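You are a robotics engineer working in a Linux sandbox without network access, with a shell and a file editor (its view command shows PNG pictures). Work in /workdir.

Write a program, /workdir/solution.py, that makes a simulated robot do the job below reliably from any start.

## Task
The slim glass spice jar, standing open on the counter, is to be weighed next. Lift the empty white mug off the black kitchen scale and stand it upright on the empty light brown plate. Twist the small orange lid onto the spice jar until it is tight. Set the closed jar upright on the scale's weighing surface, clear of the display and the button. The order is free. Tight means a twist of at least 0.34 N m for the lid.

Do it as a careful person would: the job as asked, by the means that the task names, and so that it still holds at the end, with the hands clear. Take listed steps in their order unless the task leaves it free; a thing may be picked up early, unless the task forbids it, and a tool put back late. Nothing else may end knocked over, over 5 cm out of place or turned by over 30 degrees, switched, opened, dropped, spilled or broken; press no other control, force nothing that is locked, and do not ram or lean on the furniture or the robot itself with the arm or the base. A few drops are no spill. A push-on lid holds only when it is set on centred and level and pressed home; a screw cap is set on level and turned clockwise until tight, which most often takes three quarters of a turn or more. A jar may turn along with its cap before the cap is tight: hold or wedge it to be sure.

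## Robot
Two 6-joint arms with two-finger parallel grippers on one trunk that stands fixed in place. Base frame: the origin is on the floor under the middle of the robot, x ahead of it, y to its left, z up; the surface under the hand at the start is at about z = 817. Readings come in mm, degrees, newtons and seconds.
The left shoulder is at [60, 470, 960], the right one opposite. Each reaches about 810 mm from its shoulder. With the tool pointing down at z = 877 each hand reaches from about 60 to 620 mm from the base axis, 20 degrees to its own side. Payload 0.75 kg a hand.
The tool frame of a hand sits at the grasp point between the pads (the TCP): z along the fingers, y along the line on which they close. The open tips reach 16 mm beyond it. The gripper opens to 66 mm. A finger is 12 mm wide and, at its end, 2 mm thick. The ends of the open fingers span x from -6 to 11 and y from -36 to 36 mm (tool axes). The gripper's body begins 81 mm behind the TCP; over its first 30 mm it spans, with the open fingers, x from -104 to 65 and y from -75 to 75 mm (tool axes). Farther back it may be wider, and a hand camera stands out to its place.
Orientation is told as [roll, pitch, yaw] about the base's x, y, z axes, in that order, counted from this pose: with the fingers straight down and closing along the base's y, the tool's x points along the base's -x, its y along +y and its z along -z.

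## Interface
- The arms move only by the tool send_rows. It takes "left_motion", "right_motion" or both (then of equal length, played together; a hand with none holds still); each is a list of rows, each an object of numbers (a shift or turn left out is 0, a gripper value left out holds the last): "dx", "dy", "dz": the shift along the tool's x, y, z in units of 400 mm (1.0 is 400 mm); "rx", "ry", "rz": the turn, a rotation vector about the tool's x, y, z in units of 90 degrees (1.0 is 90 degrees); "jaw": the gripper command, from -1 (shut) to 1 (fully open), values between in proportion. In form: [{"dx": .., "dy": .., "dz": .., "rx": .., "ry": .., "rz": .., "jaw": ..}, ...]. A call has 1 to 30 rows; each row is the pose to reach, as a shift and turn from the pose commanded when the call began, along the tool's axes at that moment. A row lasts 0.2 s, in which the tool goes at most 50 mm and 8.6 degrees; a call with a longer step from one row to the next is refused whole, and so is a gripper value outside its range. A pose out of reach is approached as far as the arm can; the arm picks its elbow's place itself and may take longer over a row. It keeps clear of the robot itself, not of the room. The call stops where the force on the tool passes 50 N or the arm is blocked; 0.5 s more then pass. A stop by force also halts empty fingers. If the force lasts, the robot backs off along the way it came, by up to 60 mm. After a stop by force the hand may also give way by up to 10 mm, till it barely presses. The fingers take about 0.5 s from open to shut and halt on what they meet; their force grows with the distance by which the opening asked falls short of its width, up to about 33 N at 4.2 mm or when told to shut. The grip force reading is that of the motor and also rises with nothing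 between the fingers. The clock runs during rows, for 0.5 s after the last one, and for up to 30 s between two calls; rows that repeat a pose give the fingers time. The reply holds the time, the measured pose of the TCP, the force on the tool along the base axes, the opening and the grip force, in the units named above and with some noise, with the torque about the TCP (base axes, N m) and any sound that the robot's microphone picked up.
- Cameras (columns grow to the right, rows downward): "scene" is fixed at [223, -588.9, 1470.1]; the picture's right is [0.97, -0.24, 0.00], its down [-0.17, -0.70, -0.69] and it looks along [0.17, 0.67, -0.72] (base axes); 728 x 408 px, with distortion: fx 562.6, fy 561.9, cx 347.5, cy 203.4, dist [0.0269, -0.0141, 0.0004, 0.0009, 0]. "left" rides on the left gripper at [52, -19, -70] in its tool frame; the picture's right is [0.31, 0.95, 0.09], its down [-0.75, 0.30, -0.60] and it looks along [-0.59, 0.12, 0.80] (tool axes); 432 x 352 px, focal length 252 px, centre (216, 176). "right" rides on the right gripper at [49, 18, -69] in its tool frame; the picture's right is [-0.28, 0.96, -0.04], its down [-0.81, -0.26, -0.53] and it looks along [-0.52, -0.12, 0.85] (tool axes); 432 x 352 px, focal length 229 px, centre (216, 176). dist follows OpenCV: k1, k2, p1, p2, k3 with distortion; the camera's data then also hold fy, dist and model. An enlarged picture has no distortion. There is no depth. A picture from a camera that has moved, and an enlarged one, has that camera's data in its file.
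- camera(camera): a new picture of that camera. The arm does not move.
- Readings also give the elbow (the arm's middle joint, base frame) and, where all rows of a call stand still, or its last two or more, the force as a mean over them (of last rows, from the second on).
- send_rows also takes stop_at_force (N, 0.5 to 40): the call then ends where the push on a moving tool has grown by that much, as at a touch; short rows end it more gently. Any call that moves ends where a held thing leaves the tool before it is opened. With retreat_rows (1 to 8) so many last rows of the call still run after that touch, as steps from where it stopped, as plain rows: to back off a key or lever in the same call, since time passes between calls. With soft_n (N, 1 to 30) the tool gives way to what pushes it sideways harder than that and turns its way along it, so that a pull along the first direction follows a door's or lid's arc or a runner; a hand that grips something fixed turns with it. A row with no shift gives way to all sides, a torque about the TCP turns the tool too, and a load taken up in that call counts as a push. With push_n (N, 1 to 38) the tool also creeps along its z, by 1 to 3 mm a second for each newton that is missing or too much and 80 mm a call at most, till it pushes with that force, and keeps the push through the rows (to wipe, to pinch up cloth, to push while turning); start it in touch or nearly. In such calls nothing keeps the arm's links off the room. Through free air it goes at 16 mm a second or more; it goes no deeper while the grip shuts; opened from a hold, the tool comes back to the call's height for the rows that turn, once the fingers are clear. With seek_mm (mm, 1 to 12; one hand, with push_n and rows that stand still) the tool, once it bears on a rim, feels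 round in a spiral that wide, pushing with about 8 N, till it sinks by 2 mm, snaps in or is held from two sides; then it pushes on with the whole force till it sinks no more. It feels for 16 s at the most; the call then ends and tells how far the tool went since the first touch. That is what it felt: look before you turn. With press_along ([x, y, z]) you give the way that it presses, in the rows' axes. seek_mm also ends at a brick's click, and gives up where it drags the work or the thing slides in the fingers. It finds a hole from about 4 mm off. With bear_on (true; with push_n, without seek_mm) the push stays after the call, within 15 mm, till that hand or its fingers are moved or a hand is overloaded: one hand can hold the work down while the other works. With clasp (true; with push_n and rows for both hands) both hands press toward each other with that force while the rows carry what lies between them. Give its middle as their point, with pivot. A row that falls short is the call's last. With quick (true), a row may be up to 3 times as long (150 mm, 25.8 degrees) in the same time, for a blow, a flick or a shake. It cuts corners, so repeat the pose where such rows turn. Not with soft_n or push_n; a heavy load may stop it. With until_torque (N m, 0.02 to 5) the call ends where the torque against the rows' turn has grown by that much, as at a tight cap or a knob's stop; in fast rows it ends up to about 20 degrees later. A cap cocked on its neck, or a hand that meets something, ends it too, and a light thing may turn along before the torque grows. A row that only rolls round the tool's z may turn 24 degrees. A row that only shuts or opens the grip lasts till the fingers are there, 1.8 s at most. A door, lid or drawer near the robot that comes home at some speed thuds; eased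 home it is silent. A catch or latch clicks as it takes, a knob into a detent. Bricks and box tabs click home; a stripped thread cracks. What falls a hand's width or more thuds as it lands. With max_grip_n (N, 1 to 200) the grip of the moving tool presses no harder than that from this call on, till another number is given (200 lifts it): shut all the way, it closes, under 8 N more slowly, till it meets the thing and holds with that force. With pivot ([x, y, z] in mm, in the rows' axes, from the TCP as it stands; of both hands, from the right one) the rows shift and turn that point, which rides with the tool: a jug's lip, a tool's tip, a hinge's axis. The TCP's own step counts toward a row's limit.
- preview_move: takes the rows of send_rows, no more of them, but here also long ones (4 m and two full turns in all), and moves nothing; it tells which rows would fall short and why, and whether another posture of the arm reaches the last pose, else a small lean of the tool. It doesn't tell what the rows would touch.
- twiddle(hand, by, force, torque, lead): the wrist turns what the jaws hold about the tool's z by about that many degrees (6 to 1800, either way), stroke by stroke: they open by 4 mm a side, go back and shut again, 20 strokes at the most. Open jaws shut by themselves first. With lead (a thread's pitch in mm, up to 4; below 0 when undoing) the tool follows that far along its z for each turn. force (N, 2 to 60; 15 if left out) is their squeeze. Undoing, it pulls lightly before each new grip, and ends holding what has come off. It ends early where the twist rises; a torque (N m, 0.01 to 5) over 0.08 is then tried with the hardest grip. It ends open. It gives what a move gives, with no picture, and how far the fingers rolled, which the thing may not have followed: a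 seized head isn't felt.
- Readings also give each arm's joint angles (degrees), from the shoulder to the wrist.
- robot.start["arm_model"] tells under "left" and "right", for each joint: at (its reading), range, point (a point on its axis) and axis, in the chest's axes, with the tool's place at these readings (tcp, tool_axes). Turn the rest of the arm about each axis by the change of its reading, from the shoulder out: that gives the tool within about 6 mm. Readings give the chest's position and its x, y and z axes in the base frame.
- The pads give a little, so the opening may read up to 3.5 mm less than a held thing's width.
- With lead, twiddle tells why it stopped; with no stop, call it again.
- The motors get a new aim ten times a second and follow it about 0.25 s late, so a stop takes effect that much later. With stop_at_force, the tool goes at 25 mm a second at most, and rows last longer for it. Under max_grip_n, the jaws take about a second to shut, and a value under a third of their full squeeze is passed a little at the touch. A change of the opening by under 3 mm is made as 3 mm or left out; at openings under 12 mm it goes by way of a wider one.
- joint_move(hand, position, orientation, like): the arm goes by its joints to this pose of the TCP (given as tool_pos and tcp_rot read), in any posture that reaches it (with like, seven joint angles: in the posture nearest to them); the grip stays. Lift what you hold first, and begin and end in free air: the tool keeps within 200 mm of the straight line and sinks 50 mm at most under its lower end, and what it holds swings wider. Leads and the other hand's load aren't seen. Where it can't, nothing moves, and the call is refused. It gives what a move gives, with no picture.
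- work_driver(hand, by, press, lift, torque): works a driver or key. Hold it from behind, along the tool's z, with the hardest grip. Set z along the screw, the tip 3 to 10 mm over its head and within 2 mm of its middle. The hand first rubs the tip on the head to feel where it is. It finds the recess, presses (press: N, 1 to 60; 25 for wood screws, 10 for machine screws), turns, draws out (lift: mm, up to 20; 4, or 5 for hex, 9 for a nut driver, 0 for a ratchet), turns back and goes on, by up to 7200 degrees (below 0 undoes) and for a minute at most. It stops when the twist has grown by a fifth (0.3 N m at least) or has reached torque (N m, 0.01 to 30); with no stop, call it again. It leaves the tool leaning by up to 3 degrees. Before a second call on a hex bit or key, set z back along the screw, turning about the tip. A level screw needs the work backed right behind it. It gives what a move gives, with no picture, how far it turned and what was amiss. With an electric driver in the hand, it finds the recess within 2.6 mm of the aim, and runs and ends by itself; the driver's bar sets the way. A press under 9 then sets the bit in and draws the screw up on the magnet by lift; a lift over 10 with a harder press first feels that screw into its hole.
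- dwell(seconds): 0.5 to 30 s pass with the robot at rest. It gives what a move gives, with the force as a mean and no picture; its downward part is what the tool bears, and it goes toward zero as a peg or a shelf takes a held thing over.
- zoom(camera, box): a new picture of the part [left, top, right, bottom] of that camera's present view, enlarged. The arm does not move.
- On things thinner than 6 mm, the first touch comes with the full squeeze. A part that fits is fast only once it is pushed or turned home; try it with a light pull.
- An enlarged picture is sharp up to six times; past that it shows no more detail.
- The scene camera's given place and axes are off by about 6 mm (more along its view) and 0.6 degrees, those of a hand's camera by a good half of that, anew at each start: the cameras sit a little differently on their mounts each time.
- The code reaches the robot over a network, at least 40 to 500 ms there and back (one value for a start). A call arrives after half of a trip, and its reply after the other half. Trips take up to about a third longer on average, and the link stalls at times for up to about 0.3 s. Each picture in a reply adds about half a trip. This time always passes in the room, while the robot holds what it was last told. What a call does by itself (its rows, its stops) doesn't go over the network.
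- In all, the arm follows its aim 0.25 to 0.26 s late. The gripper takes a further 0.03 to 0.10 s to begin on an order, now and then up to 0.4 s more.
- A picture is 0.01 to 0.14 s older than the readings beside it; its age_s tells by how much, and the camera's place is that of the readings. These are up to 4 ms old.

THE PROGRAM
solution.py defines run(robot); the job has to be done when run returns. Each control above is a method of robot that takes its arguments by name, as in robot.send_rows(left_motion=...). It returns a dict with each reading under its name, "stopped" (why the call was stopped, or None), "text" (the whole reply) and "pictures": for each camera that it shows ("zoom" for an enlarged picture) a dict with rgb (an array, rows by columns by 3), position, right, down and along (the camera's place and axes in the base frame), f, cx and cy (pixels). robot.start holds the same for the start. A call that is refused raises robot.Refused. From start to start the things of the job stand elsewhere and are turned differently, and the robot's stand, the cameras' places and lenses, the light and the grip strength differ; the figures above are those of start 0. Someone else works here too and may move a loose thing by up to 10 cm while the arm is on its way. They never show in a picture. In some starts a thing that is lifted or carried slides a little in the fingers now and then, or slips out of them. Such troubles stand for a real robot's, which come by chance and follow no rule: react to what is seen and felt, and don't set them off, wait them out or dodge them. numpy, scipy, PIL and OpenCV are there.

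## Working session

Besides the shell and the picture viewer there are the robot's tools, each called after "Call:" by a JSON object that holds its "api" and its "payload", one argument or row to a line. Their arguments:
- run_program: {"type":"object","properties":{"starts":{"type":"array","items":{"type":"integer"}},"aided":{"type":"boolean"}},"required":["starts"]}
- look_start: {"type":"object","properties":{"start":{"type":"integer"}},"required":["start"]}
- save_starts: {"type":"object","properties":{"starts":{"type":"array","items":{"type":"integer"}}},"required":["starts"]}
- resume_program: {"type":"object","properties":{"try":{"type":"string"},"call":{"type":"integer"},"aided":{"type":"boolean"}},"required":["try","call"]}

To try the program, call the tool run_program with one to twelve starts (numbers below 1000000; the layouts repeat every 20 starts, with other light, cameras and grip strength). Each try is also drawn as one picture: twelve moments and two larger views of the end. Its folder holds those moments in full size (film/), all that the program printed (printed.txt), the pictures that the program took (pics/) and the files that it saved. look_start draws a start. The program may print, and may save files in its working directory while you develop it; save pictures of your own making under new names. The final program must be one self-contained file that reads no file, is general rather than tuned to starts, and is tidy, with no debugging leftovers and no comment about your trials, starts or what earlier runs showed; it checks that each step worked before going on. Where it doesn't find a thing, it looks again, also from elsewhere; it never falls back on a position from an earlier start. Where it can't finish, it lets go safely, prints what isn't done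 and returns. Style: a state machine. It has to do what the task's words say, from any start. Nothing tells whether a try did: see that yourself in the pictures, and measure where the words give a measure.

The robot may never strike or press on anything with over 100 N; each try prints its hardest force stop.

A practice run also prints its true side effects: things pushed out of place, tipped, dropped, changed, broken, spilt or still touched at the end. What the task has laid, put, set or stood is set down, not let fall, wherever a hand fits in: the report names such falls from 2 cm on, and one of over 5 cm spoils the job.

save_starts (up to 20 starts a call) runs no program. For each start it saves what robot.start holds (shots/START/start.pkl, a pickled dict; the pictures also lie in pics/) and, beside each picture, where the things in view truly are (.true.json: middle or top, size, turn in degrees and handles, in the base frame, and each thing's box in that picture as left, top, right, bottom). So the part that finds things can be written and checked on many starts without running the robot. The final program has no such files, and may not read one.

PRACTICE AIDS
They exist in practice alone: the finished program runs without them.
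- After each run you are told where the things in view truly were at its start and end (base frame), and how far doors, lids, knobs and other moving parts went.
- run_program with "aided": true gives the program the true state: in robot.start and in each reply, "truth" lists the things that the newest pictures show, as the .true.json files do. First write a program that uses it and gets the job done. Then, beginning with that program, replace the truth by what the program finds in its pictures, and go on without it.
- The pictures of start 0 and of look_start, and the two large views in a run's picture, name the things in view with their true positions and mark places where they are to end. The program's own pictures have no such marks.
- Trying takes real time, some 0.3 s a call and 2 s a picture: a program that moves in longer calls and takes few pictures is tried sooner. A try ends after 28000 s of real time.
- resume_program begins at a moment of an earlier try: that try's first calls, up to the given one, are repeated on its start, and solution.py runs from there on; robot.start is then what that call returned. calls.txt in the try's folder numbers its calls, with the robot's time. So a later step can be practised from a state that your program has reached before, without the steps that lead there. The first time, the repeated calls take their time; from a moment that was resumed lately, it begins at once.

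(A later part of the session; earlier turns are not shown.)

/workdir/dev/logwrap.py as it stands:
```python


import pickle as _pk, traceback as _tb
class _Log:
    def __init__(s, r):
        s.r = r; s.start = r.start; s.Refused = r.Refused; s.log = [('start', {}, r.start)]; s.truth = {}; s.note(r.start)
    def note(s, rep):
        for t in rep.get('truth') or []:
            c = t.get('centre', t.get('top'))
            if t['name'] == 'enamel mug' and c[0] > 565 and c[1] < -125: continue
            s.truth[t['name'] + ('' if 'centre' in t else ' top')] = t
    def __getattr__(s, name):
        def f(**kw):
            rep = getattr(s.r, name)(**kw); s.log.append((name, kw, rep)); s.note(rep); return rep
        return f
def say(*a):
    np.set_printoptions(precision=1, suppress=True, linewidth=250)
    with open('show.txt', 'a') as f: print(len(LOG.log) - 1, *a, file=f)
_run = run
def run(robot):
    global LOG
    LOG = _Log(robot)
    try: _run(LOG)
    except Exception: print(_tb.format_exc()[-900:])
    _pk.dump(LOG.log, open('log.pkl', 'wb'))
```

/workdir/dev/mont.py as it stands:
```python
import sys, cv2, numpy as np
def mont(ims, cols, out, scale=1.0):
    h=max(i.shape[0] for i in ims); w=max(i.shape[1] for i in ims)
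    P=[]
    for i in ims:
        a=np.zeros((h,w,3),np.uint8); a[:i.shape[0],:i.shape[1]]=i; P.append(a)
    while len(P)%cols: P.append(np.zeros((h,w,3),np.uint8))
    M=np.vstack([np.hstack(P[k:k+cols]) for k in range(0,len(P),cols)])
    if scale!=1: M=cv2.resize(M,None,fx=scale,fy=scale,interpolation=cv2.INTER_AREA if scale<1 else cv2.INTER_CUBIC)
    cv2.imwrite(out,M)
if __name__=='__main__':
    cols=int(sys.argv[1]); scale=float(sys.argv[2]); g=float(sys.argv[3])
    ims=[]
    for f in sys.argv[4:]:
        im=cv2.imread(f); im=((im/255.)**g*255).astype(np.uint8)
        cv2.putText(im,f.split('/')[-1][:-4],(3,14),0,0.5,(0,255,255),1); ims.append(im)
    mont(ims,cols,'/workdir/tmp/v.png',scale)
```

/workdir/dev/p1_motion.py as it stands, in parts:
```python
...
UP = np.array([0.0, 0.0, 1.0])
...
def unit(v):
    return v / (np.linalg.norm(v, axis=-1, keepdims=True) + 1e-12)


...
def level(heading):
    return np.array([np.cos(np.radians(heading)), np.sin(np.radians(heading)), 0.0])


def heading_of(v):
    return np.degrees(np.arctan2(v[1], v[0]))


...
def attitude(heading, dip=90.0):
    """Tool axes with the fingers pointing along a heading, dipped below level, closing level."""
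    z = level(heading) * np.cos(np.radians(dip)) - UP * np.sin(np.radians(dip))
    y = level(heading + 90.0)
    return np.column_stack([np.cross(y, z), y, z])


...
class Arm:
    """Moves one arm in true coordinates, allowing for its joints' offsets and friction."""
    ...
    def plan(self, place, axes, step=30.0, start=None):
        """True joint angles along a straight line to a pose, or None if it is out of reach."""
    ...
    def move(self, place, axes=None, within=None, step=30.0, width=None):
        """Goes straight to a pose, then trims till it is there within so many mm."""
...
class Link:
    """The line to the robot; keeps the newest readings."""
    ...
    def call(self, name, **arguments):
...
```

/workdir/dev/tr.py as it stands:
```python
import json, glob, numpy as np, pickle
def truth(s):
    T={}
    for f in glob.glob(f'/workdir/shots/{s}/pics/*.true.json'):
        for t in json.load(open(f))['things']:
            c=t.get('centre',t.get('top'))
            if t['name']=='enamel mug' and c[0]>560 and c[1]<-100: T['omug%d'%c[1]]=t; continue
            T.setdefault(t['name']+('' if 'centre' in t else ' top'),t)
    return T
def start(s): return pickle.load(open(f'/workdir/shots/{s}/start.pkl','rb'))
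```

View /workdir/tmp/v.png

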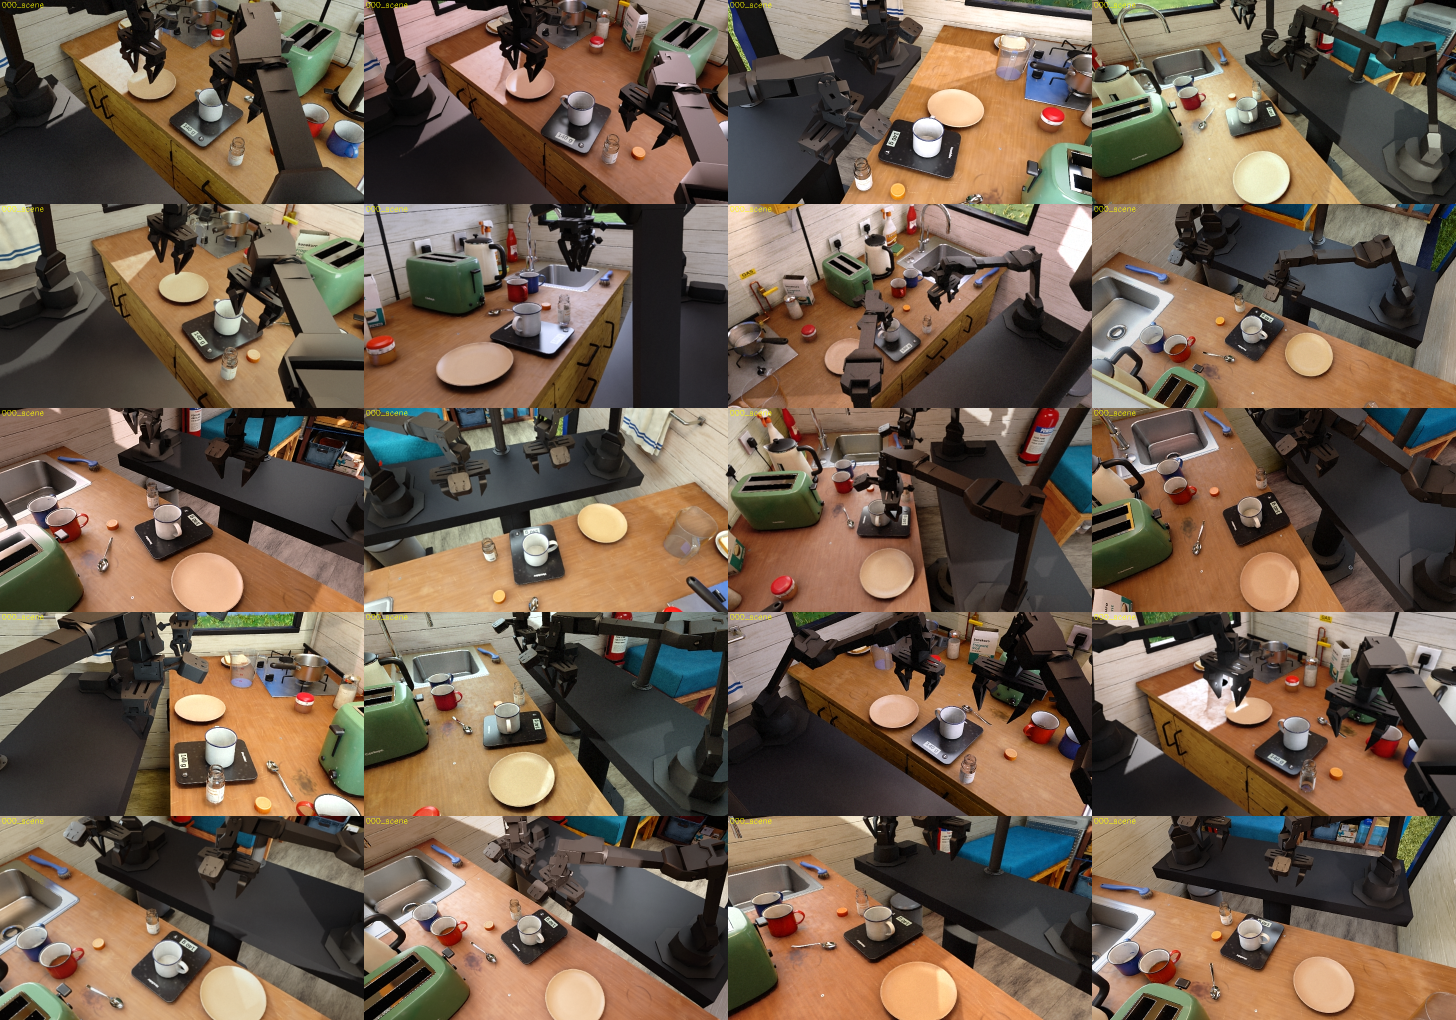

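```bash
cd /workdir; cat dev/clear.py; cd dev; python3 -c "
from tr import *
np.set_printoptions(precision=1,suppress=True)
m=start(0)['arm_model']['left']
for k,v in m.items(): print(k,np.array(v).tolist())
"
```

```text
from vis0 import *
from scipy.spatial import ConvexHull, cKDTree
from itertools import product
def surf(V,step=1.5):
    V=np.array(V,float); H=ConvexHull(V); o=[]
    for t in H.simplices:
        a,b,c=V[t]; n=int(max(np.linalg.norm(b-a),np.linalg.norm(c-a))/step)+2
        u,v=np.meshgrid(np.linspace(0,1,n),np.linspace(0,1,n)); k=u+v<=1.0001
        o.append(a+u[k,None]*(b-a)+v[k,None]*(c-a))
    o=np.vstack(o); _,i=np.unique((o/step).round(),axis=0,return_index=True); return o[i]
def hand(w,cy):
    P={}
    f=[]
    for s in(1,-1):
        f.append(surf([(x,s*(w/2+t),z) for z,xs,ts in[(16,(-1,10),(0,2)),(-28,(-19,19),(2,22)),(-50,(-28,28),(3,26)),(-70,(-20,20),(3,26))] for x in xs for t in ts]))
    P['fing']=np.vstack(f)
    P['body']=np.vstack([surf(list(product((-22,22),(-75,75),(-72,-95))),2.5),surf(list(product((-40,30),(-25,25),(-85,-132))),2.5),
      surf([(x,y,z) for x,z in[(-113,-113),(-102,-92),(-64,-111),(-75,-133)] for y in(-22,22)],2.5),surf(list(product((-40,-70),(-10,10),(-112,-130))),2.5),
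      surf([(x,y,z) for x,z in[(65,-80),(57,-67),(43,-75),(50,-90)] for y in(cy-10,cy+10)],2.5)])
    return P
Lh=hand(41,-14); Rh=hand(48,13); tr={k:cKDTree(v) for k,v in Rh.items()}
for h,a,d in [(60,17,5),(55,15,0),(50,17,0),(50,20,0),(45,22,0),(55,15,-8),(50,18,-8),(60,12,-8),(40,25,0)]:
    S=side(0,a); W={k:(v-[0,0,d])@S.T+[0,0,h] for k,v in Lh.items()}
    print('h,a,d',h,a,d,'low %.0f'%W['body'][:,2].min())
    for base in(0,180):
        o=[]
        for y in(-45,-30,-15,0,15,30,45):
            M=rpy(0,0,base+y); Q={k:(v-[0,0,106])@M for k,v in W.items()}
            o.append('%2.0f/%2.0f'%(tr['fing'].query(Q['fing'],distance_upper_bound=40)[0].min(),min(tr[i].query(Q[j],distance_upper_bound=40)[0].min() for i,j in[('body','body'),('fing','body'),('body','fing')])))
        print('    ',base,*o)
at [52.12, 18.27, 0.0, 68.68, -0.05, 93.77, 52.07]
range [[-175.0, 175.0], [-104.0, 70.0], [0.0, 0.0], [2.0, 178.0], [-175.0, 175.0], [-105.0, 126.0], [-175.0, 175.0]]
point [[60.0, 470.0, -48.0], [60.0, 470.0, 0.0], [60.0, 470.0, 0.0], [152.5, 351.1, 266.2], [275.1, 193.5, 276.8], [336.4, 114.7, 282.1], [335.7, 115.8, 177.4]]
axis [[0.0, 0.0, -1.0], [0.7893, 0.614, 0.0], [0.0, 0.0, 0.0], [0.7893, 0.614, 0.0], [-0.6131, 0.7882, -0.0531], [0.7893, 0.614, 0.0008], [0.0072, -0.0106, 0.9999]]
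slides [False, False, False, False, False, False, False]
tcp [335.0, 116.8, 82.4]
tool_axes [[-1.0, 0.0, 0.0064], [0.0, 0.9999, 0.0106], [-0.0064, 0.0106, -0.9999]]
```

```bash
cd /workdir && ls runs/011_start3/film runs/010_start3/pics; ls runs/005_start3/pics | head -40; python3 dev/mont.py 2 1 0.7 runs/010_start3/pics/*zoom*.png runs/011_start3/film/$(ls runs/011_start3/film | sed -n 8p)
```

```text
runs/010_start3/pics:
000_left.json
000_left.png
000_right.json
000_right.png
000_scene.json
000_scene.png
057_left.json
057_left.png
058_zoom.json
058_zoom.png

runs/011_start3/film:
00_0s.png
01_17s.png
02_35s.png
03_51s.png
04_64s.png
05_81s.png
06_97s.png
07_114s.png
08_135s.png
09_160s.png
10_189s.png
11_212s.png
000_left.json
000_left.png
000_right.json
000_right.png
000_scene.json
000_scene.png
007_right.json
007_right.png
011_right.json
011_right.png
012_zoom.json
012_zoom.png
015_right.json
015_right.png
016_zoom.json
016_zoom.png
018_right.json
018_right.png
019_zoom.json
019_zoom.png
025_left.json
025_left.png
030_left.json
030_left.png
031_zoom.json
031_zoom.png
033_left.json
033_left.png
034_zoom.json
034_zoom.png
039_right.json
039_right.png
040_left.json
040_left.png
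044_right.json
044_right.png
045_left.json
045_left.png
046_zoom.json
046_zoom.png
```

View /workdir/tmp/v.png

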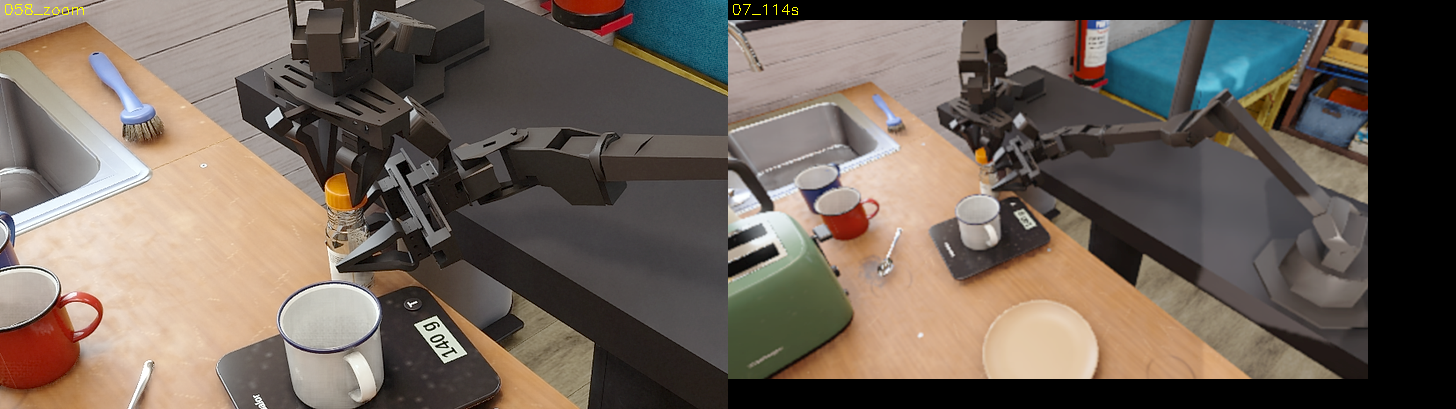

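```bash
cd /workdir/dev && sed -i 's/^for h,a,d in .*/for h,a,d in [(52,18,8),(52,24,8),(50,28,8),(56,24,8),(45,30,8)]:/; s/for base in(0,180)/for base in(180,)/' clear.py && python3 clear.py
cat > reach.py <<'E'
from p1_motion import *
from tr import *
class Lk: reading=start(0)
L,R=Arm(Lk,'left'),Arm(Lk,'right')
def ok(a,p,M):
    r=a.plan(p,M,100); return r is not None and r[-1][2]<168
for s in range(20):
    T=truth(s); T.update(truth(s+20)); z0=T['lid']['foot_top_z'][0]
    P=lambda k: np.r_[T[k]['centre'][:2],z0]
    jar,lid,mug=P('spice jar'),P('lid'),P('enamel mug')-16*level(T['enamel mug']['yaw'])
    hs=[h for h in range(-70,30,10) if ok(L,jar+52*UP-8*level(h),attitude(h,22))]
    hp=[h for h in range(-90,30,10) if ok(L,mug+72*UP-8*level(h),attitude(h,22))]
    h=heading_of(mug-L.shoulder); g=mug+41*level(h-90)
    dm=[d for d in range(90,30,-5) if ok(L,g+150*UP,attitude(h,d))][:1]
    print(s,'jar',hs[0],hs[-1],'pan',hp[0],hp[-1],'mugdip',dm,'R lid',[ok(R,lid+z*UP,attitude(150)) for z in(19,70,140)],int(np.linalg.norm((lid-R.shoulder)[:2])),'R jar',ok(R,jar+150*UP,attitude(150)),int(np.linalg.norm((jar-R.shoulder)[:2])))
for z in (19,70,140,230): print(z,max(r for r in range(400,700,5) if ok(R,np.r_[R.shoulder[:2],820+z]+r*level(40),attitude(100))))
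E
python3 reach.py
```

```text
h,a,d 52 18 8 low 17
     180 14/ 8 16/11 20/10 24/11 20/10 16/11 14/ 7
h,a,d 52 24 8 low 28
     180 10/ 0 13/ 5 17/ 7 22/11 17/ 7 13/ 5 10/ 0
h,a,d 50 28 8 low 34
     180  9/ 0 11/ 1 16/ 0 21/ 3 16/ 1 11/ 1  9/ 0
h,a,d 56 24 8 low 32
     180  8/ 0 10/ 3 14/ 5 19/ 7 14/ 5 10/ 3  8/ 0
h,a,d 45 30 8 low 33
     180 10/ 0 13/ 0 18/ 0 23/ 1 18/ 0 13/ 0 10/ 0
0 jar -70 -20 pan -90 20 mugdip [75] R lid [np.True_, np.True_, np.True_] 494 R jar True 438
1 jar -70 -10 pan -90 20 mugdip [90] R lid [np.True_, np.True_, np.True_] 501 R jar True 476
2 jar -70 0 pan -90 20 mugdip [90] R lid [np.True_, np.True_, np.True_] 533 R jar True 460
3 jar -70 -20 pan -90 0 mugdip [65] R lid [np.True_, np.True_, np.True_] 435 R jar True 400
4 jar -70 0 pan -90 20 mugdip [85] R lid [np.True_, np.True_, np.True_] 505 R jar True 444
5 jar -70 0 pan -90 20 mugdip [85] R lid [np.True_, np.True_, np.True_] 502 R jar True 482
6 jar -70 0 pan -90 20 mugdip [90] R lid [np.True_, False, False] 593 R jar True 489
7 jar -70 -10 pan -90 10 mugdip [70] R lid [np.True_, np.True_, np.True_] 493 R jar True 445
8 jar -70 -30 pan -90 10 mugdip [60] R lid [np.True_, np.True_, np.True_] 546 R jar True 432
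9 jar -70 -10 pan -90 20 mugdip [80] R lid [np.True_, np.True_, False] 588 R jar True 469
10 jar -70 10 pan -90 20 mugdip [90] R lid [np.True_, np.True_, np.True_] 560 R jar True 491
11 jar -70 -20 pan -90 10 mugdip [65] R lid [np.True_, np.True_, np.True_] 556 R jar True 442
12 jar -70 0 pan -90 20 mugdip [90] R lid [np.True_, False, False] 597 R jar True 529
13 jar -70 -10 pan -90 20 mugdip [80] R lid [np.True_, np.True_, np.True_] 516 R jar True 466
14 jar -70 -20 pan -90 10 mugdip [70] R lid [np.True_, np.True_, np.True_] 439 R jar True 358
15 jar -70 -10 pan -90 10 mugdip [65] R lid [np.True_, np.True_, np.True_] 475 R jar True 433
16 jar -70 -20 pan -90 20 mugdip [70] R lid [np.True_, np.True_, np.True_] 483 R jar True 428
17 jar -70 0 pan -90 20 mugdip [85] R lid [np.True_, np.True_, np.True_] 550 R jar True 497
18 jar -70 -20 pan -90 20 mugdip [75] R lid [np.True_, np.True_, np.True_] 502 R jar True 487
19 jar -70 -10 pan -90 20 mugdip [75] R lid [np.True_, np.True_, np.True_] 553 R jar True 496
19 595
70 590
140 570
230 530
```

```bash
cd /workdir && cat > dev/t3.py <<'E'
def run(robot):
    link = Link(robot); L, R = Arm(link,'left'), Arm(link,'right'); T = robot.truth
    c = robot.start['pictures']['scene']
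    for k, r in (('spice jar', 75), ('lid', 45), ('kitchen scale', 130)):
        if k in T:
            v = np.array([c['right'], c['down'], c['along']]) @ (np.array(T[k]['centre'])-c['position'])
            u = np.array([c['cx'], c['cy']])+c['f']*v[:2]/v[2]; h = c['f']*r/v[2]
            try: link.call('zoom', camera='scene', box=[max(0,int(u[0]-h)), max(0,int(u[1]-h)), min(728,int(u[0]+h)), min(408,int(u[1]+h))])
            except Trouble as e: print(e)
    def view(a, p, h, d=90):
        try: a.move(np.array(p, float), attitude(h, d), step=40)
        except Trouble as e: print(e)
        link.call('camera', camera=a.side)
    view(R, (300,-150,1050), 45); view(R, (430,-330,1050), 95); view(R, (270,-290,1050), 15)
    view(L, (300,170,1050), -50); view(L, (270,290,1050), -10); view(L, (450,300,1050), -95)
    z0 = T['lid']['foot_top_z'][0]; P = lambda k: np.r_[T[k]['centre'][:2], z0]
    jar, lid, mug = P('spice jar'), P('lid'), P('enamel mug')-16*level(T['enamel mug']['yaw'])
    h = heading_of(mug-L.shoulder)
    view(L, mug-70*level(h)+170*UP, h, 70); view(L, mug+41*level(h-90)-15*level(h)+140*UP, h, 60)
    view(L, jar-90*level(-35)+200*UP, -35, 50)
    view(L, P('plate')-100*level(-30)+170*UP, -30, 80)
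    back = unit((R.shoulder-lid)*[1,1,0])*max(0, np.linalg.norm((R.shoulder-lid)[:2])-570)
    view(R, lid+back-50*level(120)+150*UP, 120); view(R, lid+back-10*level(150)+70*UP, 150)
    view(R, lid+back*2+170*UP, 170); view(R, jar+150*UP-35*level(170), 170)
    link.call('camera', camera='scene')
E
cat dev/p1_motion.py dev/t3.py dev/logwrap.py > solution.py
```

```text
(no output)
```

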